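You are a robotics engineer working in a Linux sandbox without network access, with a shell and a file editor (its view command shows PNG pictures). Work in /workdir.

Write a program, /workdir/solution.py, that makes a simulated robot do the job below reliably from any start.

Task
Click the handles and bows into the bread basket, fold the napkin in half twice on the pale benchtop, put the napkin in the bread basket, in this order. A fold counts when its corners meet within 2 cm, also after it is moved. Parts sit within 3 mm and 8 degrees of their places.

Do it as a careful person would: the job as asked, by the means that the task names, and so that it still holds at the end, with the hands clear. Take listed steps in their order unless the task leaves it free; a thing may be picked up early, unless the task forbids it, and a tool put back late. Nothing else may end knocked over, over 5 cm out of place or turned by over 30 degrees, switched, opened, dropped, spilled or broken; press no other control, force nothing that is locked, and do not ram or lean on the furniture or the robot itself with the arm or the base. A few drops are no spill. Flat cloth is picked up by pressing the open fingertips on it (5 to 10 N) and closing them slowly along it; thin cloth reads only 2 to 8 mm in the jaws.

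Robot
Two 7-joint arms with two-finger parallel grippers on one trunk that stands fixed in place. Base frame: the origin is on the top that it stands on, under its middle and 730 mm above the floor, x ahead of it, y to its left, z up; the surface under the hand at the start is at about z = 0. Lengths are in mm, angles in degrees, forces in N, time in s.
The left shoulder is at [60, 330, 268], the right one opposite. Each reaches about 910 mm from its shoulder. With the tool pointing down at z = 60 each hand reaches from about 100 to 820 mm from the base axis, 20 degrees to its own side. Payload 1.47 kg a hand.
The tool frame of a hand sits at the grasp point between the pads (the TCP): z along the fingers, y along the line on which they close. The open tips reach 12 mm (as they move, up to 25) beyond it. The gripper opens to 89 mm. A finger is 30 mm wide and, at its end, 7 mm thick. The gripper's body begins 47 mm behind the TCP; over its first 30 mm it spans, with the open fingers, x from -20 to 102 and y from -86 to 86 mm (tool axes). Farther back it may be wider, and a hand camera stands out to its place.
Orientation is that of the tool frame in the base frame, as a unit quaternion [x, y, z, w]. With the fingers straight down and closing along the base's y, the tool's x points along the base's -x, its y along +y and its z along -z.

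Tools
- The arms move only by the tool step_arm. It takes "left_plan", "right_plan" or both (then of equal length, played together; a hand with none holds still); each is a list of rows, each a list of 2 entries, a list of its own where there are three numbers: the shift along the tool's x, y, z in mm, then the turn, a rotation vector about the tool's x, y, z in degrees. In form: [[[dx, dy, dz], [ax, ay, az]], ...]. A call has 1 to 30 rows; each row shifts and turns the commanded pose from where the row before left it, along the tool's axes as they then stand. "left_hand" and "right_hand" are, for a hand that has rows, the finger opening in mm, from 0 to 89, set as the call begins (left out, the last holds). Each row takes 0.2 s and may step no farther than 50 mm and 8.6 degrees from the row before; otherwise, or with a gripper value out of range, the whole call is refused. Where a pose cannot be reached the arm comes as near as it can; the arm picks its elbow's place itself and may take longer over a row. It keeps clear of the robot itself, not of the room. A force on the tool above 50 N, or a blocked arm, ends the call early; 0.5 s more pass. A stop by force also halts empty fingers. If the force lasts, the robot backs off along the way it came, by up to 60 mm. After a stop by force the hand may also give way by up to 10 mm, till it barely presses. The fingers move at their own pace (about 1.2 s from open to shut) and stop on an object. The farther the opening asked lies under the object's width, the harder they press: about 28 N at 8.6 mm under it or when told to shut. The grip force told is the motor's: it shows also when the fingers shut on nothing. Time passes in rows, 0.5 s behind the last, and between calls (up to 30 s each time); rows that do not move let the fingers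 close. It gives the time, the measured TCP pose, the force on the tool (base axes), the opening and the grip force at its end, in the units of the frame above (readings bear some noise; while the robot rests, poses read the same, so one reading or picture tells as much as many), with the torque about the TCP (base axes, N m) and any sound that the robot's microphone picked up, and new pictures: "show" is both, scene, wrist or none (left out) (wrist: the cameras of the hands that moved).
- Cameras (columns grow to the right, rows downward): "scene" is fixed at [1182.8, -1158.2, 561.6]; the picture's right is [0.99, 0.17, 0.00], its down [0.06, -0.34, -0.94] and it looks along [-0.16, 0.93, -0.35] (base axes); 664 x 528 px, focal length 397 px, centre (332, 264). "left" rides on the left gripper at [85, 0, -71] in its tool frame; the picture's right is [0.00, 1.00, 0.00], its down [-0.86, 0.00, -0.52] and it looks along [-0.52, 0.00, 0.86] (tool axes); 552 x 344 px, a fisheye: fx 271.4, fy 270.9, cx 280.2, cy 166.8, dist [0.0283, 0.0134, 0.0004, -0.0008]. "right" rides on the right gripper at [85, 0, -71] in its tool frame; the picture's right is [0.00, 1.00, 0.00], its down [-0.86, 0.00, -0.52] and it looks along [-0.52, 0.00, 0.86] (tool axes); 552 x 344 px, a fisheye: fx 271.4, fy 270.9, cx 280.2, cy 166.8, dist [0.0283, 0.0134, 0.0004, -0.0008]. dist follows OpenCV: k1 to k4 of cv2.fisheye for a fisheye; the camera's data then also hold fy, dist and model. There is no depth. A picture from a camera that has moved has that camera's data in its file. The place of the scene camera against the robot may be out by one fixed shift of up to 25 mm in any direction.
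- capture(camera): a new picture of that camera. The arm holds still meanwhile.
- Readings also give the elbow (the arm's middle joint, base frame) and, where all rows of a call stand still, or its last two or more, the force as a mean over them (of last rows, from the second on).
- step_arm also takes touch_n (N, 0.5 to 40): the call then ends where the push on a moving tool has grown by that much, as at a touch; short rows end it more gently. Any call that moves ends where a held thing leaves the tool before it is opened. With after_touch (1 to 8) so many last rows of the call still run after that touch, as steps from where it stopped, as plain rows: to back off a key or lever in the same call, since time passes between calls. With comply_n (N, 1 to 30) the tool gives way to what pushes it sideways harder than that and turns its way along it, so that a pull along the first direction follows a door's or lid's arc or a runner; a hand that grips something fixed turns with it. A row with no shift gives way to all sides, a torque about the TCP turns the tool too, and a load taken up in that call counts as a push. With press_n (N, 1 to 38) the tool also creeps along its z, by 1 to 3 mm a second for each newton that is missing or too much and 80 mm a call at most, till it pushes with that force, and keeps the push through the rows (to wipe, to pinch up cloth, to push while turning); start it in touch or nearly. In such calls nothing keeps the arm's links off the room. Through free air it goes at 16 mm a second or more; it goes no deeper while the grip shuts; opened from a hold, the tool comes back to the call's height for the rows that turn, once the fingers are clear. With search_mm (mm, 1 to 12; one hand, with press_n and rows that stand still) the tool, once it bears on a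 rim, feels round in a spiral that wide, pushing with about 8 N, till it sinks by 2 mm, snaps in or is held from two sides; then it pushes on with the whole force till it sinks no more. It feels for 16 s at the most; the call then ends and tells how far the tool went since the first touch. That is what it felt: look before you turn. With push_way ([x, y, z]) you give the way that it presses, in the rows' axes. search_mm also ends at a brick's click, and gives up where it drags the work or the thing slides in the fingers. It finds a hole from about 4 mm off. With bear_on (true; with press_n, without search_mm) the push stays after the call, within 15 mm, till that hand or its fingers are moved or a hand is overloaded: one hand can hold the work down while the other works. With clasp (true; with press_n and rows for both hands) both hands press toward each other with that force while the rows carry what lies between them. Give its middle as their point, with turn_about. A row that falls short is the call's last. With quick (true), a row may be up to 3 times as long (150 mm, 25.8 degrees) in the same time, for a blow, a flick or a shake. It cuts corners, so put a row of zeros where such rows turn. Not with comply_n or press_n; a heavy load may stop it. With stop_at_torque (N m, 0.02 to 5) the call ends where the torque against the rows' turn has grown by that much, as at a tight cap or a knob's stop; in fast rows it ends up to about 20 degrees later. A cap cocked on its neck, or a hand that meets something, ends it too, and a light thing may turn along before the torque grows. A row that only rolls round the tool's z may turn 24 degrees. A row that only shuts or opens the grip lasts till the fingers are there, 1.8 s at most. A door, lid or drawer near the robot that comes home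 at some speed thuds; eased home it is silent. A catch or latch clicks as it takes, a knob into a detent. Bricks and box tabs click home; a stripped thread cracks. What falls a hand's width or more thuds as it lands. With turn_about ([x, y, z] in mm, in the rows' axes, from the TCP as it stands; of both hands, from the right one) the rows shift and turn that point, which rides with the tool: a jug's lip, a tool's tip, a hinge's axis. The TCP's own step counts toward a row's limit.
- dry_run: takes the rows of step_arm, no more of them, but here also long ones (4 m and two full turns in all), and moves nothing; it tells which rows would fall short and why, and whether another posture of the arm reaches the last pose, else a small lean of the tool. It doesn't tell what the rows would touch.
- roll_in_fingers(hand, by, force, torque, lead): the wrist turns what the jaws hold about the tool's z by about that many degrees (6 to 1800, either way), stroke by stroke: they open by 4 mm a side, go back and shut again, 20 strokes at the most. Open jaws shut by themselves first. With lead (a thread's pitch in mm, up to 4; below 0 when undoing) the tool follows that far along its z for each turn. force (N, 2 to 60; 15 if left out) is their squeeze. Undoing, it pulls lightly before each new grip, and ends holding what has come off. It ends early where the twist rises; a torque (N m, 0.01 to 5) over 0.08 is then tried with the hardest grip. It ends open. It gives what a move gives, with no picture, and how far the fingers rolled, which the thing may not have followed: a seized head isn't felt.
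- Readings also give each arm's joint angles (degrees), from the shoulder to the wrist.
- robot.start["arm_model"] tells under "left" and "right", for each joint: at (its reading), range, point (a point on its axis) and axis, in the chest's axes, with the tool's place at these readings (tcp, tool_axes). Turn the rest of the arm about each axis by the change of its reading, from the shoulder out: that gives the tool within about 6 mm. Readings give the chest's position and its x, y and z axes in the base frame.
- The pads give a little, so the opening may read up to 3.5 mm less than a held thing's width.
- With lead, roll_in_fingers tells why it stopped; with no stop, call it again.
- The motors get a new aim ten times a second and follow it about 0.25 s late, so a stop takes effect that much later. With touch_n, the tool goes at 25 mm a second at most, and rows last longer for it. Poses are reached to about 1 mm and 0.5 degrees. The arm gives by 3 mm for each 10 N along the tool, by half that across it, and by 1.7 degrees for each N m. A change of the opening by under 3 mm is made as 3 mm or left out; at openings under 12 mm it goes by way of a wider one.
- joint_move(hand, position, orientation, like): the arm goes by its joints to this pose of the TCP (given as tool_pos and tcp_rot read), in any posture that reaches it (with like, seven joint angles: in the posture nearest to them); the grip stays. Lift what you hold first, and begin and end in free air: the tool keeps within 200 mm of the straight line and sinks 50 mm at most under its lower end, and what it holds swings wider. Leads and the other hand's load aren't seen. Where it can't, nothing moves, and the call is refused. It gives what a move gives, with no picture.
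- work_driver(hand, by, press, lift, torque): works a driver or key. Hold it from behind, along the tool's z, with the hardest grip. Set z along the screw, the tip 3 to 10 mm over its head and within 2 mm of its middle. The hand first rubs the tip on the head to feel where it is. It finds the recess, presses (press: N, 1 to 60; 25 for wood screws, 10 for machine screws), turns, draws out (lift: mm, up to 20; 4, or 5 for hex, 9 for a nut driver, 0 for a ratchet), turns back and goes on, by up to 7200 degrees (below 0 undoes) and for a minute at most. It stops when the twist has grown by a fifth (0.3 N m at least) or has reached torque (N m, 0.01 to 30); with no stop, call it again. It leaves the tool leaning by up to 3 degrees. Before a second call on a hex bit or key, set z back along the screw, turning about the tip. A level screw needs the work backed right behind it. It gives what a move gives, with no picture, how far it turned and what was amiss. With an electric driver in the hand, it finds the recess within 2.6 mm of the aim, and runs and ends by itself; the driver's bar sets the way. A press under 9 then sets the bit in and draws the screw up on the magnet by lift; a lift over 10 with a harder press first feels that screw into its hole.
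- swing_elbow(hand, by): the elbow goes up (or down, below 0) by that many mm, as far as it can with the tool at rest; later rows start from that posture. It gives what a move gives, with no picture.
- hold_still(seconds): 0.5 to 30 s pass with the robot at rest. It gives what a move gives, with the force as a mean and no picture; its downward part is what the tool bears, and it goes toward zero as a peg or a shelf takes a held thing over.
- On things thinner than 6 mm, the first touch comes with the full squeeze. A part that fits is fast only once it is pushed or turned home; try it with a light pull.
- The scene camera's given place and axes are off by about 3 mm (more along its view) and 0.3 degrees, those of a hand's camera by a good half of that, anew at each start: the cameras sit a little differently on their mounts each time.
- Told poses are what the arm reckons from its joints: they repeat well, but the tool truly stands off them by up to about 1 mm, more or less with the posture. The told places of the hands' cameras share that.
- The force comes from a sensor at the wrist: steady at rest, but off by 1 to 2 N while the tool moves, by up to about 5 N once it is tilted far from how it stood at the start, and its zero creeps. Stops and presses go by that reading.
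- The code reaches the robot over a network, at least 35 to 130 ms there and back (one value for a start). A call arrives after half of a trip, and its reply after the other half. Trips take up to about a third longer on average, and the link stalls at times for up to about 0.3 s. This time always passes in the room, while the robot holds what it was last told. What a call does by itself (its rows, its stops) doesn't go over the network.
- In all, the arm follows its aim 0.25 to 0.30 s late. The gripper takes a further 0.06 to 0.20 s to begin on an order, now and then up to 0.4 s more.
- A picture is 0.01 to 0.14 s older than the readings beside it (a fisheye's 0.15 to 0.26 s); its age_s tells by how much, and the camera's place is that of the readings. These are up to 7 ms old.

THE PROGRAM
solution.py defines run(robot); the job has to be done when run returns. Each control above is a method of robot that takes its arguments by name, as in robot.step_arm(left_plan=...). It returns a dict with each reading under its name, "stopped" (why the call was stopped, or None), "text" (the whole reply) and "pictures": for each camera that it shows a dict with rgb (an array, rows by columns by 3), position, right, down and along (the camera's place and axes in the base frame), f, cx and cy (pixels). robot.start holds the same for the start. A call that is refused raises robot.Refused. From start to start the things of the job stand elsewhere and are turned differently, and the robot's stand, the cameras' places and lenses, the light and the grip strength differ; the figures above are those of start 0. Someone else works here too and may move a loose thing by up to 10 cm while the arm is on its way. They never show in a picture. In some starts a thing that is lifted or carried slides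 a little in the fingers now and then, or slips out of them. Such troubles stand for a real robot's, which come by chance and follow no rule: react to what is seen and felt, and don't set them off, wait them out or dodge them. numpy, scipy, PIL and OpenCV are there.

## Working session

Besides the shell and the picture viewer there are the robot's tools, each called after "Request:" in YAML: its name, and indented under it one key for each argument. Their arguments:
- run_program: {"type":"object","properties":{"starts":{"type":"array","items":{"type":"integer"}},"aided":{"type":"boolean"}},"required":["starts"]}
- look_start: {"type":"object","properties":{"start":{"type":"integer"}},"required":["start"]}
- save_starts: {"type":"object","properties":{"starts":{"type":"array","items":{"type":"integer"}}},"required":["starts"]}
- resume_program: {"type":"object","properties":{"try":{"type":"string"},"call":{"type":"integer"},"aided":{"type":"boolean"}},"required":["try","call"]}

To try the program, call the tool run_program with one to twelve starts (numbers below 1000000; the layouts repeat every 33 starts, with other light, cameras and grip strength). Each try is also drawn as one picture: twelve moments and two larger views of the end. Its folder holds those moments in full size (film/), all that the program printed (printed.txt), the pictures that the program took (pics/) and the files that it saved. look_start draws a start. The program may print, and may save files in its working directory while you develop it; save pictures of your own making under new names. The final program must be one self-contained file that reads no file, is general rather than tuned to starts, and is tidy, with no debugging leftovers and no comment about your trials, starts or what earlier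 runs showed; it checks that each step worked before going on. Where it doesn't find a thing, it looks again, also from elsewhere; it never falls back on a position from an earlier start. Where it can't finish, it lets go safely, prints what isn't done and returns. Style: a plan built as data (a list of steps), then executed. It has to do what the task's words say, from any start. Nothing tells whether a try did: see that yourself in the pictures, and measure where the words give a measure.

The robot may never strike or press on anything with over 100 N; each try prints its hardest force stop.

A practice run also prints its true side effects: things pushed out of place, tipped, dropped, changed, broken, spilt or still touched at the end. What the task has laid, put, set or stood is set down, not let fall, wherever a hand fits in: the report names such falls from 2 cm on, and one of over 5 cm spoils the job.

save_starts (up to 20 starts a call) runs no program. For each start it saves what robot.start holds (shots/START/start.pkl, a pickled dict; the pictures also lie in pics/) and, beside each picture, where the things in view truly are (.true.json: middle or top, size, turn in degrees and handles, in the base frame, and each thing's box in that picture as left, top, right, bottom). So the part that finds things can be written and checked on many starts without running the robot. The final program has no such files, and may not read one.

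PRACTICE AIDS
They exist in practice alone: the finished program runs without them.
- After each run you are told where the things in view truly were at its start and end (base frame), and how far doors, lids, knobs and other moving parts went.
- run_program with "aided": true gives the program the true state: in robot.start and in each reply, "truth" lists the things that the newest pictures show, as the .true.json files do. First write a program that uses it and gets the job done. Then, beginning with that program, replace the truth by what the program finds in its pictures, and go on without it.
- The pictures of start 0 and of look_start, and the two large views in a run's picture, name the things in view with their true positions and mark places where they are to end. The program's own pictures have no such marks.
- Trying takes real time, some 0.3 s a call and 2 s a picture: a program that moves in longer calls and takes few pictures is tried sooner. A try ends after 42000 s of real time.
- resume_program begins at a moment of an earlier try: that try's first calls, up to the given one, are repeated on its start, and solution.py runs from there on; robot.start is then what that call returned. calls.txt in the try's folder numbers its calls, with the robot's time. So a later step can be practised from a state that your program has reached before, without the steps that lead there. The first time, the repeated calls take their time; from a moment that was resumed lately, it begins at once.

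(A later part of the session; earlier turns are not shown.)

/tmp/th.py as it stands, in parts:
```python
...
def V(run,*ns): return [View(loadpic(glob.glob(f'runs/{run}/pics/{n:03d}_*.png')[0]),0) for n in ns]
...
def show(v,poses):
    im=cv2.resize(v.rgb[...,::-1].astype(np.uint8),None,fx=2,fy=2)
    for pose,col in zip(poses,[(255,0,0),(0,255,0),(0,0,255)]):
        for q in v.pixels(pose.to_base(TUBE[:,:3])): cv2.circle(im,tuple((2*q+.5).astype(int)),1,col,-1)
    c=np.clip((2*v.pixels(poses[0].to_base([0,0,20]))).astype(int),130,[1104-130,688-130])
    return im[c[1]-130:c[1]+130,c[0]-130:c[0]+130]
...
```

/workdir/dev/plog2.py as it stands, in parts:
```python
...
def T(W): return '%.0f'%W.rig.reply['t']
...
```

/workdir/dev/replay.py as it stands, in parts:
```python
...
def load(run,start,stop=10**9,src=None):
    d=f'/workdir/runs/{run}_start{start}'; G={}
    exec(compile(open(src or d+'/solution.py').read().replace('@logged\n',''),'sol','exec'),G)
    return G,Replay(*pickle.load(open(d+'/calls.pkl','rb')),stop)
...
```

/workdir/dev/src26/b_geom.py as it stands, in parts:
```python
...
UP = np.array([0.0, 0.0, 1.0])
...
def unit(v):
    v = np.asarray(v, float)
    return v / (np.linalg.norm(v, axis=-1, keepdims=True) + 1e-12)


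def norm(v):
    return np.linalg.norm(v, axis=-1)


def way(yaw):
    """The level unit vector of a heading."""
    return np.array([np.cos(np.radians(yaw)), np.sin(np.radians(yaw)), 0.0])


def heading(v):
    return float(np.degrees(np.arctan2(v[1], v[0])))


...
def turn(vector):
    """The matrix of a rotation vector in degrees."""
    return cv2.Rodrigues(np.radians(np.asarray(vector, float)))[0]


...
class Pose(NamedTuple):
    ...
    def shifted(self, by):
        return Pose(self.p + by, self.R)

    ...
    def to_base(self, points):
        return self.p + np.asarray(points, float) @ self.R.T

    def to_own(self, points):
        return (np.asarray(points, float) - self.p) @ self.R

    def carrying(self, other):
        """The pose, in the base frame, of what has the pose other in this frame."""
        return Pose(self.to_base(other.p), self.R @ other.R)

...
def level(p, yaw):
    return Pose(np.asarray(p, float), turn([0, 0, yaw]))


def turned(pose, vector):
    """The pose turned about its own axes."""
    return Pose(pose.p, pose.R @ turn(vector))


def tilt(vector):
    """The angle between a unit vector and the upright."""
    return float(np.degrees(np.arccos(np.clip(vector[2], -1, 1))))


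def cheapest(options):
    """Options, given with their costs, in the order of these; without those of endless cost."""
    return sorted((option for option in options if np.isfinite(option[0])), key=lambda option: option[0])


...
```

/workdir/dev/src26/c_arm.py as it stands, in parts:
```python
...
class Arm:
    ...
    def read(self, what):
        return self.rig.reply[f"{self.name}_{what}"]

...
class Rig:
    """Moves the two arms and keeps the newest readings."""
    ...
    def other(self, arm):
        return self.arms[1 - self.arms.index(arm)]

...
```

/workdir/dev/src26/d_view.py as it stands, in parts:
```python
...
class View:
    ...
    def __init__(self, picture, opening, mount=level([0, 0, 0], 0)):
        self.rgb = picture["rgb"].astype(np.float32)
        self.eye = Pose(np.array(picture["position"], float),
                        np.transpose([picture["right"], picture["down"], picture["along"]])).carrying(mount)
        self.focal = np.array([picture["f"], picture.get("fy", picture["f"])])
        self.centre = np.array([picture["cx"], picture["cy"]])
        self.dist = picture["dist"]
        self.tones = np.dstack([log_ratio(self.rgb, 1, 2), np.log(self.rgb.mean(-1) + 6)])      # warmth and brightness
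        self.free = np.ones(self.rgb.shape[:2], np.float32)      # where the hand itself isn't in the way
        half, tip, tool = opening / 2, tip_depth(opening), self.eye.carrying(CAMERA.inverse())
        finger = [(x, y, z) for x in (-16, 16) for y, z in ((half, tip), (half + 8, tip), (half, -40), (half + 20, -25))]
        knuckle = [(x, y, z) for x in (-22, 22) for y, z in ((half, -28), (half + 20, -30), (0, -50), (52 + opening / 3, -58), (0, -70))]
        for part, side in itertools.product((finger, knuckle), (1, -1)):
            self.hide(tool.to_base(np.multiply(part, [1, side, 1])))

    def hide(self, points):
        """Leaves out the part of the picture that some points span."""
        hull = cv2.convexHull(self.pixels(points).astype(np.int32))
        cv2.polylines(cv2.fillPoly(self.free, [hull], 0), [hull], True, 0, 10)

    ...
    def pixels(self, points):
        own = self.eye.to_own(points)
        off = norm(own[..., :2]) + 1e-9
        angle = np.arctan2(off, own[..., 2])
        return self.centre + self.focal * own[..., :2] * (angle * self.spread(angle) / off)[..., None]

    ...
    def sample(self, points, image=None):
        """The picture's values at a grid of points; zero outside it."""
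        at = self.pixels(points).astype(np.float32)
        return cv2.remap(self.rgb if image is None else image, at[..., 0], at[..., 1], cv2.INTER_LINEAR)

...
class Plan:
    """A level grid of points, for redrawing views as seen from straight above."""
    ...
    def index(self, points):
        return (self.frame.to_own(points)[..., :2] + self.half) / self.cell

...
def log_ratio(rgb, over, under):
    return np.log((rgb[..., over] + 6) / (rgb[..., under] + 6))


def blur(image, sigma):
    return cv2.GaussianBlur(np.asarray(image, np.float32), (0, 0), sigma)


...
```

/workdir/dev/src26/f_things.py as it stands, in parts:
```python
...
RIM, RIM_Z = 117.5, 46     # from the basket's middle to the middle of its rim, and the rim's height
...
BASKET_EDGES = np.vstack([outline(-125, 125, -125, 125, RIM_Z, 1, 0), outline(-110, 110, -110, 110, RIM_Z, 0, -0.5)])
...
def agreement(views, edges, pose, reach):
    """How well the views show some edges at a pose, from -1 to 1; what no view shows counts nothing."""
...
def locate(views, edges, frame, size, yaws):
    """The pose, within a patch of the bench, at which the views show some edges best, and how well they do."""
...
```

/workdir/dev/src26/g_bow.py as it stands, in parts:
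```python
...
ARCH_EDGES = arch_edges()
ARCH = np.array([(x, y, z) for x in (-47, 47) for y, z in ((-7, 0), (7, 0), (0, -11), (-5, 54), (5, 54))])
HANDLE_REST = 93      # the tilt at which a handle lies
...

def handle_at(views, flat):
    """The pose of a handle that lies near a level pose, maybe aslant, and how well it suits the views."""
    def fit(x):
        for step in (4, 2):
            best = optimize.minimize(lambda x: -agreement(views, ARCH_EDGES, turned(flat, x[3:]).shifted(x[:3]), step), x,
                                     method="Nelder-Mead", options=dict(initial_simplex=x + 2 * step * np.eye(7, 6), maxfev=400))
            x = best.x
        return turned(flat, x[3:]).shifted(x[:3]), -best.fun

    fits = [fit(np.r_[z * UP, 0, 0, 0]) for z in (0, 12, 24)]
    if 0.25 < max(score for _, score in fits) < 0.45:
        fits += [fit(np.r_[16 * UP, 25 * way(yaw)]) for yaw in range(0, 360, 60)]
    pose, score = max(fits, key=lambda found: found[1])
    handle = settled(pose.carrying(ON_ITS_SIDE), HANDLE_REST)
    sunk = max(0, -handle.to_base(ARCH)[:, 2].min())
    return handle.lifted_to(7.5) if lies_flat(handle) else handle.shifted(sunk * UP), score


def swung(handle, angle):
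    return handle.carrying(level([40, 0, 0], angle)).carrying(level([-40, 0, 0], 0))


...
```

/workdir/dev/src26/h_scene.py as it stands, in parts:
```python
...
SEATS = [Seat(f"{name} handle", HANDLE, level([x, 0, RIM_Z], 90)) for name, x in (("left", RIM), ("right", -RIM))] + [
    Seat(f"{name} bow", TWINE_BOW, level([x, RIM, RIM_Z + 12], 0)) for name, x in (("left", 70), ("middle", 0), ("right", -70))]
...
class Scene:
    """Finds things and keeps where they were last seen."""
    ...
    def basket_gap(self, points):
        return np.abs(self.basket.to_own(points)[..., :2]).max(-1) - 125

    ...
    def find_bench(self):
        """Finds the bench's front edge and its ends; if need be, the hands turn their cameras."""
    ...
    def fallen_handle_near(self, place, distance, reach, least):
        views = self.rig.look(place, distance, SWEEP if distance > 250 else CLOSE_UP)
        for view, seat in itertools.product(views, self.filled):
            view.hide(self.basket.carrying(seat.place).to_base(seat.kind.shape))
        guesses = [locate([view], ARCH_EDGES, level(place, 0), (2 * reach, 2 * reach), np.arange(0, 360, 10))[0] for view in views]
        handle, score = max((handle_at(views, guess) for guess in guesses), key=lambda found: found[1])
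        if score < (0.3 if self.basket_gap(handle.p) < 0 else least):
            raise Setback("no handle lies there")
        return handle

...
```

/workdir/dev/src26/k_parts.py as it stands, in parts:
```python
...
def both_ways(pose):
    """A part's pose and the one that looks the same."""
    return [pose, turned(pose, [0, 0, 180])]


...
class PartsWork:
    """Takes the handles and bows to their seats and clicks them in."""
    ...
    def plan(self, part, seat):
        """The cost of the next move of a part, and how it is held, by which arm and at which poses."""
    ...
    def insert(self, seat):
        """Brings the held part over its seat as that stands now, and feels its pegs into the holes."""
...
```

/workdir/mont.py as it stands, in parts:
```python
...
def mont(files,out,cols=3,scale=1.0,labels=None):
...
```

View /workdir/v/th.png

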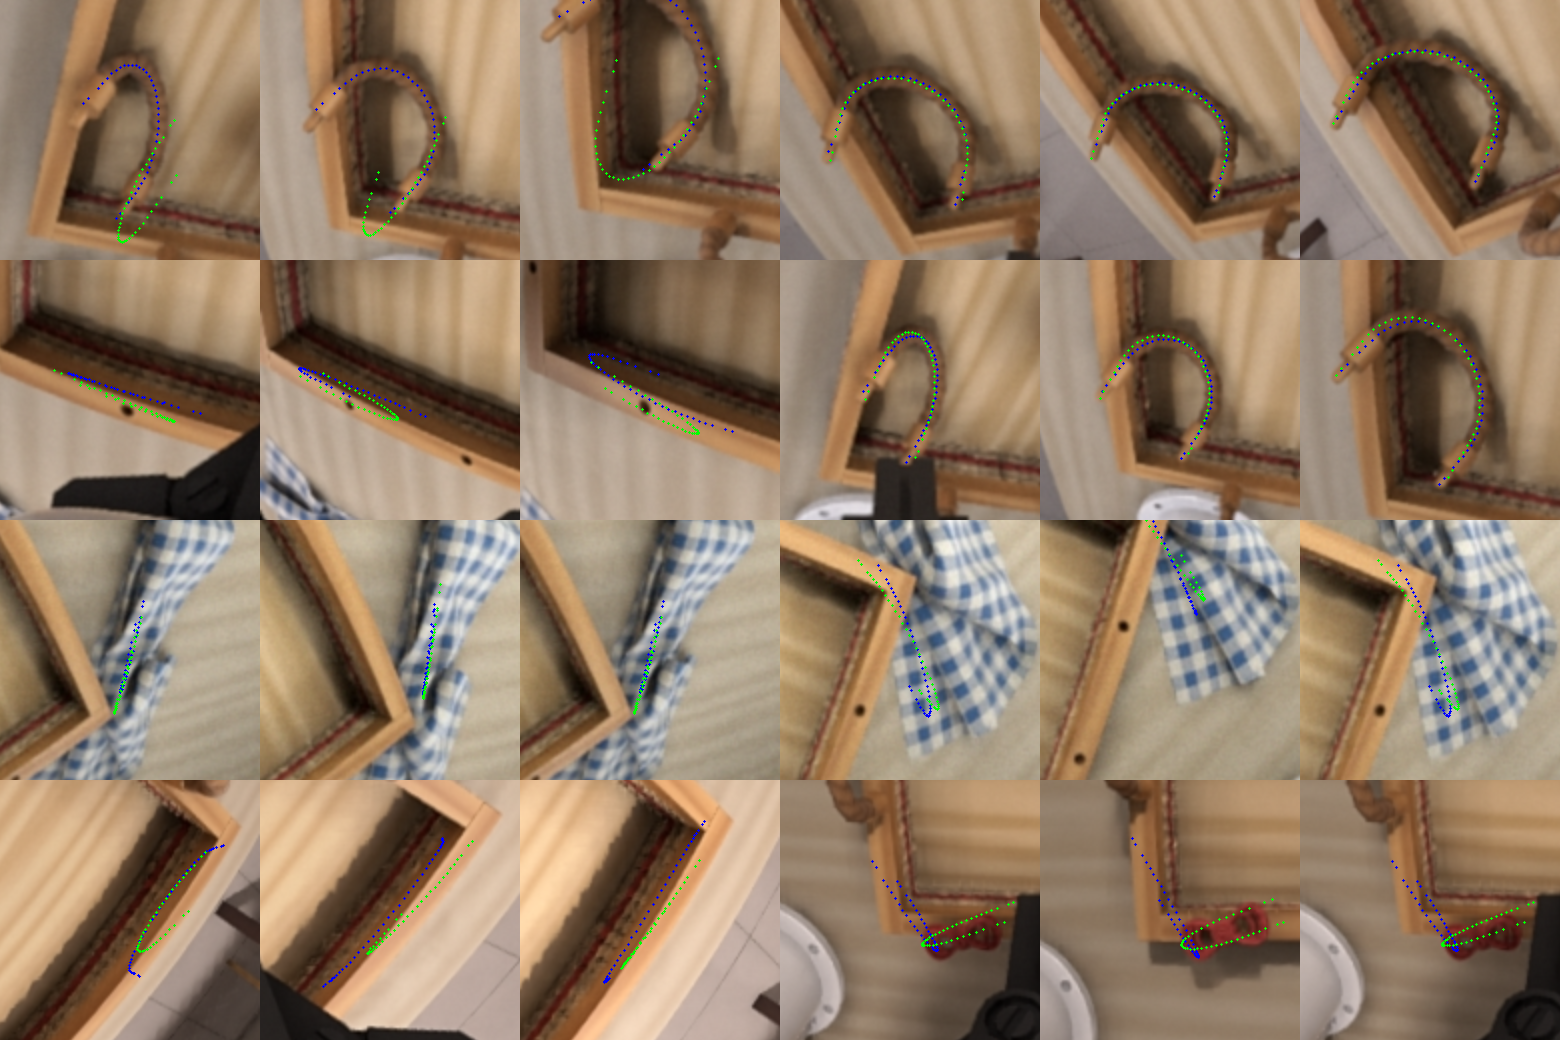

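```bash
cd /workdir; cat src/a_head.py; cat dev/ed.py; python3 - <<'P'
import sys; sys.path.insert(0,'dev')
from ed import edit
import inspect
def E(f,*pairs):
    s=open(f).read()
    for a,b in pairs:
        assert s.count(a)==1,(f,a,s.count(a)); s=s.replace(a,b)
    open(f,'w').write(s)
E('src/d_view.py',('''      # warmth and brightness
''','''      # warmth and brightness
        self.ruddy = log_ratio(self.rgb, 0, 1) + 0.2 * self.tones[..., 1]      # shadows and the wood's grain hardly show in this
'''))
E('src/g_bow.py',('''def handle_at(views, flat):
    """The pose of a handle that lies near a level pose, maybe aslant, and how well it suits the views."""
    def fit(x):
        for step in (4, 2):
            best = optimize.minimize(lambda x: -agreement(views, ARCH_EDGES, turned(flat, x[3:]).shifted(x[:3]), step), x,
                                     method="Nelder-Mead", options=dict(initial_simplex=x + 2 * step * np.eye(7, 6), maxfev=400))
            x = best.x
        return turned(flat, x[3:]).shifted(x[:3]), -best.fun

    fits = [fit(np.r_[z * UP, 0, 0, 0]) for z in (0, 12, 24)]
    if 0.25 < max(score for _, score in fits) < 0.45:
        fits += [fit(np.r_[16 * UP, 25 * way(yaw)]) for yaw in range(0, 360, 60)]
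''','''def best_near(pose, score):
    """The pose near a given one that scores best, first with a coarse reach and then with a fine one; and its score."""
    x = np.zeros(6)
    for reach in (4, 2):
        best = optimize.minimize(lambda x: -score(turned(pose, x[3:]).shifted(x[:3]), reach), x,
                                 method="Nelder-Mead", options=dict(initial_simplex=x + 2 * reach * np.eye(7, 6), maxfev=400))
        x = best.x
    return turned(pose, x[3:]).shifted(x[:3]), -best.fun


def handle_at(views, flat):
    """The pose of a handle that lies near a level pose, maybe aslant, and how well it suits the views."""
    suits = functools.partial(agreement, views, ARCH_EDGES)
    fits = [best_near(flat.shifted(z * UP), suits) for z in (0, 12, 24)]
    if 0.25 < max(score for _, score in fits) < 0.45:
        fits += [best_near(turned(flat, 25 * way(yaw)).shifted(16 * UP), suits) for yaw in range(0, 360, 60)]
'''),('''def swung(handle, angle):''','''def roundness(views, handle, reach):
    """How well the views show the outline of a handle at a pose, from whichever side they see it; from -1 to 1."""
    middles, tangents, radii = handle.to_base(ARCH_LINE[:, :3]), ARCH_LINE[:, 3:6] @ handle.R.T, ARCH_LINE[:, 6:]
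    total = weight = 0
    for view in views:
        across = unit(np.cross(tangents, middles - view.eye.p))
        points = np.reshape([middles + side * (radii + off) * across for off in (-reach, reach) for side in (1, -1)], (2, -1, 3))
        inside, outside = view.sample(points, view.ruddy)
        seen = view.sample(points, view.free).min(0)
        total, weight = total + seen * np.tanh((inside - outside) / 0.08), weight + seen
    return (total / np.maximum(weight, 2)).mean()


def ropiness(view, basket, points):
    """How much a view looks like rope at a grid of points, from 0 to 1; undecided where it shows the basket's rim or nothing."""
    scale, redness = view.focal[0] / norm(view.eye.p - basket.p), log_ratio(view.rgb, 0, 1)
    disc = cv2.getStructuringElement(cv2.MORPH_ELLIPSE, (2 * int(11 * scale) + 1,) * 2)
    ridges = np.tanh(cv2.morphologyEx(blur(view.ruddy, 1.5 * scale), cv2.MORPH_TOPHAT, disc) / 0.08)
    ridges *= np.abs(redness - np.median(view.sample(Plan(basket, (160, 160), 10).points, redness)) - 0.22) < 0.18
    for x, y in ((RIM, 0), (-RIM, 0), (0, RIM), (0, -RIM)):
        bar = np.array(list(itertools.product((-1, 1), repeat=3))) * [8 + abs(y), 8 + abs(x), 5] + [x, y, RIM_Z - 5]
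        for start, end in itertools.pairwise(np.linspace(bar, bar * [-1 if y else 1, -1 if x else 1, 1], 7)[:, [0, 1, 2, 3] if y else [0, 1, 4, 5]]):
            cv2.fillPoly(ridges, [cv2.convexHull(view.pixels(basket.to_base([*start, *end])).astype(np.int32))], 0.3)
    return np.where(view.sample(points, view.free) > 0.9, view.sample(points, blur(ridges, 2.5 * scale)), 0.3)


def leaning_handle(views, basket):
    """The pose of a handle that stands or leans any way round in a basket or on its rim, and how well it suits the views."""
    cell, margin = 5, 10
    grid = basket.to_base(np.moveaxis(np.mgrid[-200:201:cell, -200:201:cell, -38:135:cell], 0, -1))
    likeness = [ropiness(view, basket, grid.reshape(-1, grid.shape[2], 3)).reshape(grid.shape[:3]) for view in views]
    likeness = np.where(grid[..., 2] > 0, np.min(likeness, 0) + np.mean(likeness, 0), -2).astype(np.float32)
    guesses, tried = [], []
    for R in Rotation.random(2500, 0).as_matrix():
        offsets = np.round((ARCH_LINE[::2, :3] - 20 * UP) @ R.T / cell).astype(int) + margin
        match = sum(likeness[tuple(slice(i, i + size - 2 * margin) for i, size in zip(offset, likeness.shape))] for offset in offsets)
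        at = np.add(np.unravel_index(match.argmax(), match.shape), margin)
        guesses.append((-match.max(), Pose(grid[tuple(at)] - 20 * R[:, 2], R)))
    for _, guess in cheapest(guesses):
        if len(tried) < 10 and sum(norm(guess.p - other.p) < 20 for other in tried) < 2:
            tried.append(guess)
    return max((best_near(guess, functools.partial(roundness, views)) for guess in tried), key=lambda found: found[1])


def swung(handle, angle):'''),('''ARCH = np.array(''','''ARCH_LINE = np.array([(40 * x, 0, 14 + 34.5 * z, *unit((-40 * z, 0, 34.5 * x)), 5.3) for x, z, _ in map(way, range(3, 180, 6))]
                     + [(x, 0, z, *UP, 7 if z > 0 else 3.5) for x in (-40, 40) for z in (12, 8, 4, -4, -8)])      # place, direction and radius
ARCH = np.array('''))
s=open('src/g_bow.py').read()
a=s.index('    for x, y in ((RIM, 0)'); b=s.index('    return np.where(view.sample(points, view.free) > 0.9, view.sample(points, blur(ridges')
s=s[:a]+'''    for yaw, y in itertools.product(range(0, 360, 90), range(-100, 101, 50)):
        bar = np.array(list(itertools.product((RIM - 8, RIM + 8), (y - 25, y + 25), (RIM_Z - 10, RIM_Z)))) @ turn([0, 0, yaw])
        cv2.fillPoly(ridges, [view.hull(basket.to_base(bar))], 0.3)
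'''+s[b:]
open('src/g_bow.py','w').write(s)
E('src/d_view.py',('''    def hide(self, points):
        """Leaves out the part of the picture that some points span."""
        hull = cv2.convexHull(self.pixels(points).astype(np.int32))
''','''    def hull(self, points):
        return cv2.convexHull(self.pixels(points).astype(np.int32))

    def hide(self, points):
        """Leaves out the part of the picture that some points span."""
        hull = self.hull(points)
'''))
E('src/h_scene.py',('''        if score < (0.3 if self''','''        if score < 0.45 and self.basket_gap(place) < 50:
            leaning, likeness = leaning_handle(views, self.basket)
            if likeness > 0.57:
                return leaning
        if score < (0.3 if self'''))
P
cat > /tmp/th4.py <<'P'
import sys; sys.path.insert(0,'/tmp')
from th import *
cv2.setNumThreads(1)
def case(a):
    run,ns,bp,yaw,filled=a
    views=V(run,*ns)
    basket,s=locate(views,BASKET_EDGES,level([*bp,0],yaw),(400,400),np.arange(-45,45,3))
    for view,seat in itertools.product(views,SEATS[:filled]): view.hide(basket.carrying(seat.place).to_base(seat.kind.shape))
    t1=time.time(); best,sb=leaning_handle(views,basket)
    print(run,ns,round(s,2),basket.p,round(heading(basket.R[:,0])),'fit',round(sb,2),basket.to_own(best.p),basket.R.T@best.R[:,0]*10,basket.R.T@best.R[:,2]*10,round(time.time()-t1),flush=True)
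    return [show(v,[best]) for v in (views+views)[:3]],tuple(best),tuple(basket)
if __name__=='__main__':
  from multiprocessing import Pool
  C=[('140_start213',ns,(187,103),135,1) for ns in((144,146,148,151),(155,157,159,161),(165,167,169))]+[('140_start225',(143,145),(187,60),160,0),('140_start225',(113,116),(187,100),135,0),('140_start225',(143,145,148,150),(187,60),160,0),('140_start228',(213,215,218),(250,85),90,2),('140_start228',(207,209),(250,85),90,2)]
  with Pool(2) as p: out=p.map(case,C)
  mont(sum((o[0] for o in out),[]),'v/th.png',6,1,['']*24); pickle.dump([o[1:] for o in out],open('/tmp/th3.pkl','wb'))
P
OMP_NUM_THREADS=1 python3 /tmp/th4.py 2>&1 | sed 's/np.float..//g'; ls shots; cat dev/p5.py dev/plog.py dev/plog2.py dev/ga.py dev/ts.py | head -190
```

```text
"""Clicks the handles and bows into the bread basket, folds the napkin twice and lays it in.

Lengths are in mm, angles in degrees, forces in N; places are in the robot's base frame.
"""
import contextlib
import functools
import itertools
from typing import Callable, NamedTuple

import cv2
import numpy as np
from scipy import cluster, ndimage, optimize
from scipy.spatial.transform import Rotation

def edit(f,*pairs):
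    s=open(f).read()
    for a,b in pairs:
        assert a in s,a
        s=s.replace(a,b)
    open(f,'w').write(s)
140_start213 (144, 146, 148, 151) 0.63 [188.8 100.3   0. ] 135 fit 0.22 [ 40.1 -77.7  25.1] [ 5.9  6.7 -4.5] [ 8.  -5.7  2. ] 4
140_start213 (155, 157, 159, 161) 0.51 [187.6  99.    0. ] 135 fit 0.48 [  53.  -109.4   24.5] [-8.5  4.7 -2.4] [ 4.8  8.8 -0. ] 4
140_start225 (143, 145) 0.67 [201.3  -7.1   0. ] 162 fit 0.44 [   4.7 -105.9   49.5] [ 9.  -3.4 -2.7] [ 2.5 -1.1  9.6] 3
140_start213 (165, 167, 169) 0.6 [186.1  99.6   0. ] 135 fit 0.29 [115.  -53.8  43.1] [ 0.7 -9.7  2.2] [-2.9  1.9  9.4] 4
140_start225 (113, 116) 0.6 [186.8 104.7   0. ] 136 fit 0.12 [11.  77.9 51.6] [1.3 2.6 9.6] [ 9.1  3.5 -2.1] 3
140_start225 (143, 145, 148, 150) 0.63 [200.6  -9.3   0. ] 162 fit 0.36 [ -35.8 -115.7   52.6] [7.7 2.6 5.8] [-6.4  2.1  7.4] 4
140_start228 (213, 215, 218) 0.36 [253.4  83.9   0. ] 90 fit 0.28 [-62.  -91.   36.4] [2.6 7.3 6.4] [ 9.  -4.2  1.1] 3
140_start228 (207, 209) 0.67 [250.8  84.7   0. ] 90 fit 0.07 [118.5  16.8  55.2] [ 9.9  0.6 -1.3] [-1.1 -2.2 -9.7] 3
0
1
10
11
12
13
14
15
16
17
18
19
2
20
21
22
23
24
25
26
27
28
29
3
30
31
32
4
5
6
7
8
9
_so=swing_of
def swing_of(v,h):
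    a=_so(v,h)
    try:
        if a or len(LOG)%4==0: print('    swing',a,herr(h))
    except Exception as e: print('logerr swing',repr(e))
    return a
@logged
def run(robot):
    rig=Rig(robot); sc=Scene(rig); W=PartsWork(sc); N=NapkinWork(sc); plan=make_plan(sc,W,N); LIMIT[0]=1300
    try: execute(rig,plan[:6]); report(sc)
    except TimeoutError: print('PARTS TIMEOUT'); W.let_go()
# ---- dev logging for real-scene runs
import sys
TRUTH={}
def _see(self,arm):
    r=self.robot.capture(camera=arm.name); self.truth=r.get('truth') or []; self.pic=r['pictures'][arm.name]
    for n in {t['name'] for t in self.truth}: TRUTH[n]=[t for t in self.truth if t['name']==n]
    LOG.append(dict(tag=TAG[0],pic=self.pic,truth=self.truth,t=self.reply['t'],bench=tuple(self.bench) if self.bench else None,o=arm.opening,arm=arm.name,tool=tuple(arm.pose),mount=tuple(arm.mount)))
    return View(self.pic,arm.opening,arm.mount)
Rig.see=_see; TAG=['']; OUT={}
def I(v): return str(np.round(v).astype(int).tolist()).replace(' ','')
def F(v): return str(np.round(np.asarray(v,float),1).tolist()).replace(' ','')
def err(name,pose,period=360):
    ts=[t for t in TRUTH.get(name,[]) if 'centre' in t]
    if not ts: return '?'
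    t=min(ts,key=lambda t:apart(t['centre'],pose.p)); return F(pose.to_own(t['centre'])[:2])+'y%.1f'%wrap(t['yaw']-heading(pose.R[:,0]),period)
def berr(b):
    ts=TRUTH.get('twine bow',[])
    if not ts: return '?'
    c=b.to_base([0,0,-9.5]); t=min(ts,key=lambda t:norm(t['centre']-c))
    return 't%.0f(%d) d%s y%.0f'%(tilt(b.R[:,2]),t['tilt'],F(t['centre']-c),wrap(t['yaw']-heading(b.R[:,0]),180))
CALLS=[]
class Recorder:
    def __init__(self,robot): self.robot,self.start,self.Refused=robot,robot.start,robot.Refused
    def __getattr__(self,name):
        def f(**a):
            try: r=getattr(self.robot,name)(**a)
            except self.Refused as e: CALLS.append((name,a,str(e))); raise
            CALLS.append((name,a,r)); return r
        return f
def logged(fn):
    def run(robot):
        out=sys.stdout; sys.stdout=open('log.txt','w',buffering=1); t0=time.process_time()
        for t in robot.start.get('truth') or []: TRUTH.setdefault(t['name'],[]).append(t)
        try: guarded(fn)(Recorder(robot))
        finally:
            print('cpu %.0f'%(time.process_time()-t0)); pickle.dump(LOG,open('log.pkl','wb')); pickle.dump(OUT,open('out.pkl','wb')); pickle.dump((robot.start,CALLS),open('calls.pkl','wb')); sys.stdout=out
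    return run
def lam(P): return tilt(-P.R[:,2])*np.sign(-P.R[2,0])
def after(cls,name,fn):
    old=getattr(cls,name)
    def new(self,*a,**k):
        TAG[0]=name; r=old(self,*a,**k)
        try: fn(self,r,*a,**k)
        except Exception as e: print('logerr',name,repr(e))
        return r
    setattr(cls,name,new)
def T(W): return '%.0f'%W.rig.reply['t']
def herr(h):
    ts=TRUTH.get('rope handle',[]); c=h.to_base([0,0,21.5]); t=min(ts,key=lambda t:norm(t['centre']-c))
    return 't%.0f(%d) d%s y%.0f at%s'%(tilt(h.R[:,2]),t['tilt'],F(t['centre']-c),wrap(t['yaw']+90-heading(h.R[:,0]),180),I(t['centre']))
def gname(g): return [k for k in ('BY_TOP','BY_FOOT','BY_LOOPS','BY_STEM','BY_ROPE') if globals()[k] is g][0][3:].lower()
after(PartsWork,'take',lambda W,part,parts,seat,wider=0:print(' ',T(W),'take',gname(W.grip),W.arm.name[0],'l%.0f'%lam(W.arm.pose),'hold',I([W.held.to_base(W.grip.point)[0],24-W.held.to_base(W.grip.point)[2]]),'o',W.arm.opening,berr(part) if W.kind is not HANDLE else herr(part) if W.grip is not BY_TOP else '','firm'*int(W.firm)))
_m=PartsWork.measure
def measure(W):
    h=W.held; TAG[0]='measure'; _m(W)
    try:
        if W.grip is BY_LOOPS: LOG[-1].update(prior=tuple(h),held=tuple(W.held)); print('   measure',F(W.held.p-h.p),berr(W.arm.pose.carrying(W.held)),'firm'*int(W.firm))
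    except Exception as e: print('logerr measure',repr(e))
PartsWork.measure=measure
after(PartsWork,'approach',lambda W,r,arm,pose,back,**k:print('    approach l%.0f short %.1f'%(lam(pose),r),'t%.0f'%tilt(arm.pose.carrying(W.held).R[:,2]) if W.arm else '') if abs(r)>1.5 or 'beyond' in k else None)
after(PartsWork,'lay',lambda W,r,*st:print('   laid',W.laid and I(W.rig.bench.to_own(W.laid[0])[:2])))
_f=PartsWork.feel_in
def feel_in(W,pose,seat):
    g=W.rig.glide; Z=[]; axes=(W.scene.basket.R@seat.place.R).T[:2]
    def glide(arm,*p,**k):
        r=g(arm,*p,**k)
        if k.get('touch_n')==4: Z.append(np.r_[axes@(arm.pose.p-pose.p),arm.pose.p[2]-pose.p[2]])
        return r
    W.rig.glide=glide
    try: return _f(W,pose,seat)
    finally:
        del W.rig.glide; OUT.setdefault('dabs',[]).append((seat.name,Z))
        try: print('   dabs',T(W),len(Z),' '.join(F(z) for z in Z[:2]+Z[2:][-3:]),'o',W.arm.opening,'basket',err('bread basket',W.scene.basket))
        except Exception as e: print('logerr dabs',repr(e))
PartsWork.feel_in=feel_in
after(PartsWork,'press',lambda W,r,arm,*p:print('   pressed',p[-1],T(W),W.rig.snapped,'dz %.1f'%(arm.pose.carrying(W.held).p[2]-46) if W.arm else 'z %.0f'%arm.pose.p[2]))
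def tyaw(b):
    t=min(TRUTH['twine bow'],key=lambda t:apart(t['centre'],b.p)); return 'Y%d'%wrap(t['yaw']-[k for k in TRUTH['bread basket'] if 'centre' in k][0]['yaw'],180)
after(Scene,'look_at_bows',lambda S,r,place,d:print('   see',[berr(b)+' '+(tyaw(b) if place[2]>50 else '') for b in r]) if d!=200 or place[2]>50 else None)
after(PartsWork,'straighten',lambda W,r,b:print('   straightened',T(W)))
after(Scene,'fallen_handle_near',lambda S,r,place,d,*a:print('   fallen',d,herr(r)) if d<300 else None)
_sw=Rig.swing_to
def swing_to(R,arm,pose,*o):
    try: _sw(R,arm,pose,*o)
    except Setback as e: print('   sw',e,np.degrees(arm.joints).round().tolist()); raise
Rig.swing_to=swing_to
def report(sc):
    TAG[0]='end'; sc.find_basket(); b=[t for t in TRUTH['bread basket'] if 'centre' in t][0]; K=level(at_height(b['centre'],0),b['yaw'])
    print('END',T(sc),'basket',I(sc.rig.bench.to_own(K.p)[:2]),round(wrap(b['yaw']-sc.yaw)),[I(K.to_own(t['centre']))+'y%dt%d'%(wrap(t['yaw']-b['yaw'],180),t['tilt']) for t in sc.rig.truth if t['name'] in('rope handle','twine bow')])

_c2=Rig.call; LIMIT=[1300]
def _lim(self,control,**a):
    if self.reply['t']>LIMIT[0]: LIMIT[0]=1e9; raise TimeoutError('limit')
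    return _c2(self,control,**a)
Rig.call=_lim

_c3=Rig.call
def _ref(self,control,**a):
    try: return _c3(self,control,**a)
    except Setback as e: raise
Rig.call=_ref
WALL=[time.time()+3.75*3600]
_c4=Rig.call
def _wall(self,control,**a):
    if time.time()>WALL[0]: WALL[0]=1e12; raise TimeoutError('wall')
    return _c4(self,control,**a)
Rig.call=_wall
def truegap(rig):
    for l in LOG[::-1][:6]:
        t=find(l['truth'],'napkin')
        if t: return gaps(np.array(t[0]['own_corners']))
    return [-1]
@logged
def run(robot):
    global N_
    import traceback
    rig=Rig(robot); sc=Scene(rig); W=PartsWork(sc); N=N_=NapkinWork(sc); napkin_log(N); del N.lay; plan=make_plan(sc,W,N); LIMIT[0]=3400
    OUT['checks']=[]; w0=time.time(); first=[1]
    def checked(name,step):
        def check():
            n=len(LOG); ok=False
            try: step.check(); ok=True
            finally:
                g=truegap(rig); print('  '+name,sorted(g)[1] if name=='FOLD1' and len(g)>1 else max(g),ok,'t%.0f n%d wall%.0f'%(rig.reply['t'],len(LOG),time.time()-w0))
                OUT['checks'].append(dict(name=name,gap=max(g),gaps=g,ok=ok,loose=N.loose,yaw=sc.yaw,basket=tuple(sc.basket),wide=LOG[n:],close=[]))
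        return step._replace(check=check)
    def traced(step):
        def work():
            if first and step.goal.startswith('spread'):
                first.clear(); print('NAPKIN',rig.reply['t'],ints(rig.bench.to_own([a.base for a in rig.arms]+[sc.area.p,sc.basket.p])),'wall%.0f'%(time.time()-w0))
            TAG[0]='v'
            try: step.work()
            except (ValueError,IndexError): traceback.print_exc(file=sys.stdout); raise
        return step._replace(work=work)
    plan[7:]=[checked(n,s) for n,s in zip(('FOLD1','FOLD2','BASKET'),plan[7:])]
    undone=execute(rig,[traced(s) for s in plan]); print('LEFT',[s.goal for s in undone],rig.reply['t'])
    if undone:
        with contextlib.suppress(Setback): W.let_go()
class TrueScene:
    def __init__(self,rig,T,handles=False):
        self.rig=rig; self.basket=true_basket(T) if any('centre' in t for t in find(T,'bread basket')) else rig.bench.carrying(level([310,215,0],0)); b=find(T,'handle board'); self.board=level(at_height(b[0]['centre'],0),b[0]['yaw']) if b else rig.bench.carrying(level([-320,160,0],0))
        self.napkin_at=np.array(find(T,'napkin')[0]['centre'],float) if find(T,'napkin') else rig.bench.to_base([0,330,0]); self.yaw=heading(rig.bench.R[:,0]); self.area=rig.bench
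        k=self.basket
        self.boxes=[Box(self.board.lifted_to(11),(130,60,11))]+[Box(k.carrying(level(turn([0,0,a])@[117.5,0,23],a)),(7.5,125,23)) for a in(0,90,180,270)]
        self.boxes+=[Box(k.carrying(level([x,0,73],0)),(7,47,28)) for x in(-117.5,117.5)]+[Box(k.carrying(level([0,117.5,54],0)),(95,11,9))]
        rig.boxes=self.boxes
    def forget_heap(self): pass
    def find_basket(self): pass
    def places(self,*f): return [at_height(p,0) for p in f]+list(self.rig.bench.to_base(LOOKOUTS))
    def basket_gap(self,p): return np.abs(self.basket.to_own(p)[...,:2]).max(-1)-125
def fullstart(robot):
    rig=Rig(robot); T=robot.start['truth']; rig.bench=true_bench(T); import sys; sys.stdout=open('log.txt','w',buffering=1)
    cap=robot.capture
    def see(arm):
        r=cap(camera=arm.name); rig.truth=r.get('truth'); rig.pic=r['pictures'][arm.name]; keep(rig,'v',o=arm.opening); return View(rig.pic,arm.opening)
    rig.see=see
    return rig,TrueScene(rig,T)
def which(rig,p):
    if not find(rig.truth,"napkin"): return "?"
    c=tc(rig); d=apart(c,p); return f'c{d.argmin()}:{d.min():.0f}'
def rescene(robot,bench=(559,36,135)):
    robot.start.setdefault('arm_model',MODEL); r=robot.hold_still(seconds=0.5); r.pop('pictures',None); robot.start.update(r)
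    rig=Rig(robot); B=rig.bench=level([*bench[:2],0],bench[2]); k=B.to_base([310,215,23])
    T=[dict(name='bread basket',centre=k,yaw=bench[2])]; cap=robot.capture
    def see(arm):
        r=cap(camera=arm.name); rig.truth=r.get('truth'); rig.pic=r['pictures'][arm.name]; keep(rig,'v',o=arm.opening); return View(rig.pic,arm.opening)
    rig.see=see
    return rig,TrueScene(rig,T)
def c4(rig,tag,cam='right'):
    for c in (cam,'scene'):
        r=rig.robot.capture(camera=c); t=find(r['truth'],'napkin')
        if t: break
    c=rig.bench.to_own(np.array(t[0]['own_corners'])); d=norm(c[:,None]-c)
    print(f'  {tag:8s}',str(c.round().astype(int).tolist()).replace(' ',''),'max %.0f'%d.max(),[a.opening for a in rig.arms if not a.parked])
    return c
```

View /workdir/v/th.png

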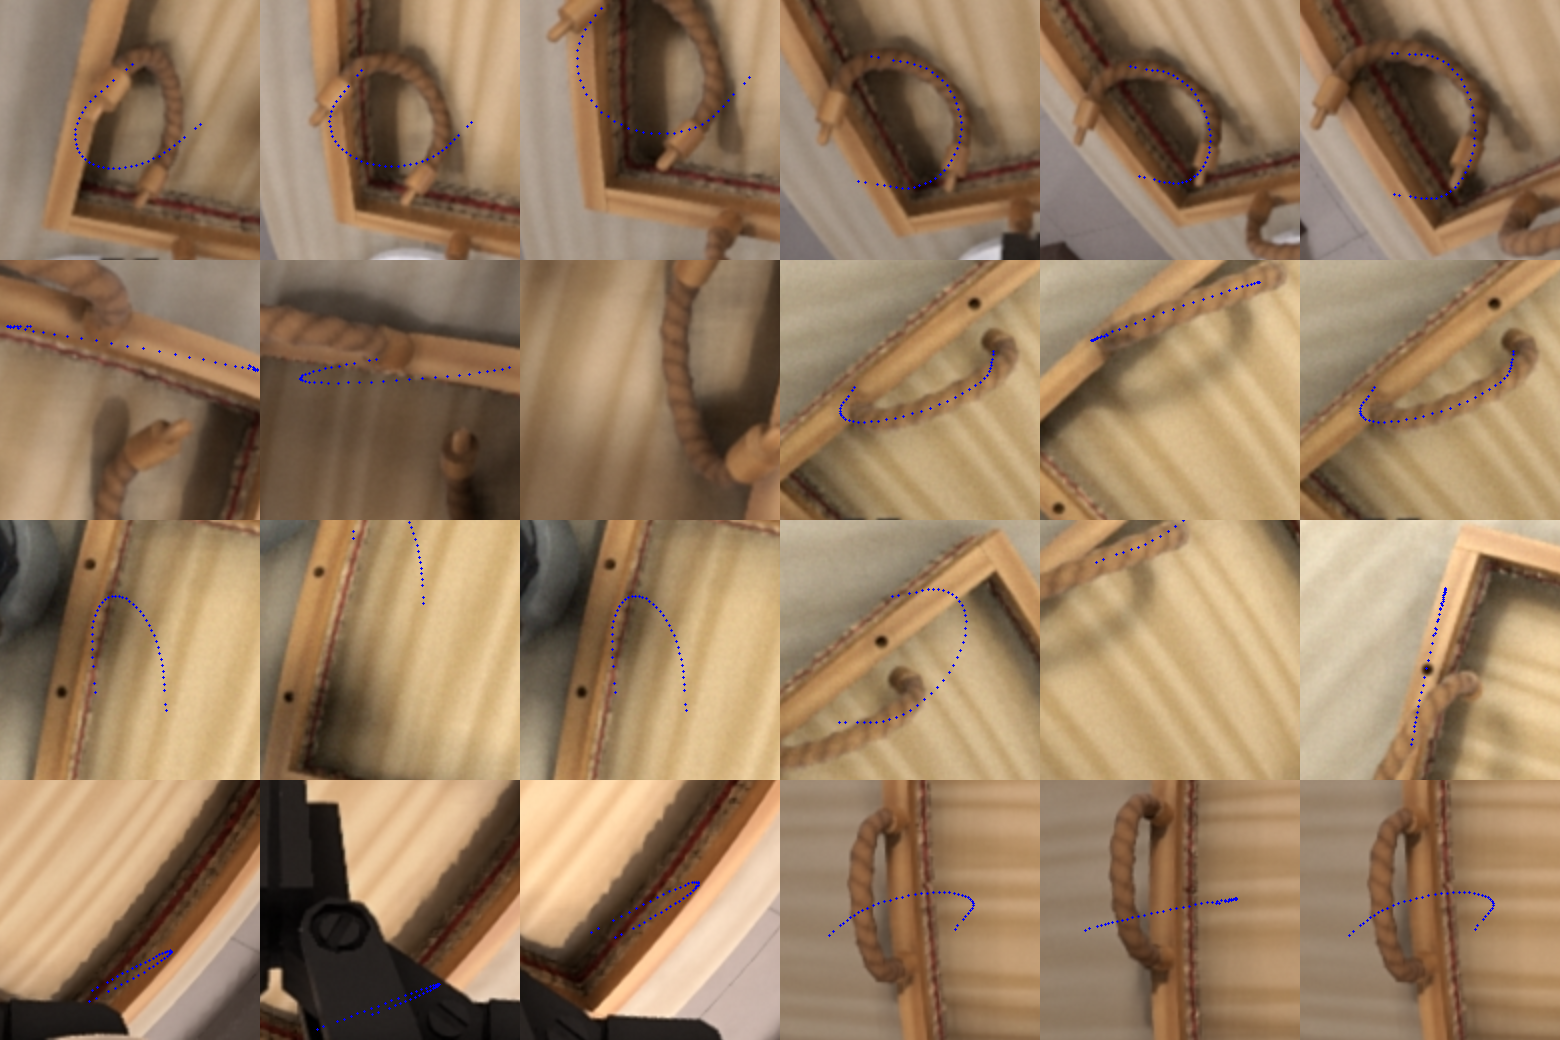

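```bash
cd /workdir; cat > /tmp/E.py <<'P'
def E(f,*pairs):
    s=open(f).read()
    for a,b in pairs:
        assert s.count(a)==1,(f,a,s.count(a)); s=s.replace(a,b)
    open(f,'w').write(s)
P
python3 - <<'P'
import sys; sys.path.insert(0,'/tmp')
from E import E
E('src/g_bow.py',("grid = basket.to_base(np.moveaxis(np.mgrid[-200:201:cell, -200:201:cell, -38:135:cell], 0, -1))","grid = basket.to_base(np.moveaxis(np.mgrid[-190:191:cell, -190:191:cell, -38:135:cell], 0, -1))"),
("@ R.T / cell)","@ R.T @ basket.R / cell)"))
P
cat >> /tmp/th4.py <<'P'
  class Rb: pass
  rb=Rb(); rb.start=pickle.load(open('shots/15/start.pkl','rb'))
  rig=Rig(rb); sc=Scene(rig); sc.find_bench(); W=PartsWork(sc)
  sc.basket=Pose(*out[1][2]); sc.board=level([692,-304,0],131); sc.racked=[]; sc.filled=[SEATS[0]]
  for h in both_ways(Pose(*out[1][1])):
      c,g,arm,poses=W.plan(h,SEATS[1]); print(c,g and g.point,arm and arm.name,poses and (poses[0].p,tilt(-poses[0].R[:,2])))
P
OMP_NUM_THREADS=1 python3 /tmp/th4.py 2>&1 | sed 's/np.float..//g'
```

```text
140_start213 (144, 146, 148, 151) 0.63 [188.8 100.3   0. ] 135 fit 0.75 [ 52.2 -91.1  52.2] [ 8.8  4.5 -1.7] [-3.7  3.9 -8.4] 4
140_start213 (155, 157, 159, 161) 0.51 [187.6  99.    0. ] 135 fit 0.74 [ 53.2 -92.6  50.7] [-8.3 -5.   2.4] [-4.5  3.6 -8.2] 4
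140_start225 (143, 145) 0.67 [201.3  -7.1   0. ] 162 fit 0.61 [-58.3 125.6   4.4] [10.   0.4 -0.5] [ 0.6 -6.8  7.3] 3
140_start213 (165, 167, 169) 0.6 [186.1  99.6   0. ] 135 fit 0.76 [ 53.3 -92.5  52.7] [ 8.6  4.6 -2.2] [-4.2  4.1 -8.1] 4
140_start225 (113, 116) 0.6 [186.8 104.7   0. ] 136 fit 0.49 [-6.2 99.9 61. ] [ 9.7  1.1 -2.2] [-2.5  3.7 -8.9] 3
140_start225 (143, 145, 148, 150) 0.63 [200.6  -9.3   0. ] 162 fit 0.48 [109.8 -37.4  45.5] [-0.1 10.   1. ] [ 2.1  1.  -9.7] 4
140_start228 (213, 215, 218) 0.36 [253.4  83.9   0. ] 90 fit 0.67 [ -16.3 -130.7   19.1] [-9.9  0.8  1. ] [1.3 7.2 6.8] 3
140_start228 (207, 209) 0.67 [250.8  84.7   0. ] 90 fit 0.46 [110.5  15.4  27.1] [-0.  10.  -0.3] [-3.   0.3  9.5] 3
inf None None None
68.3529272409278 (40, 0, 12) right (array([175.9, 189.2,  47.2]), 44.426365815034664)
```

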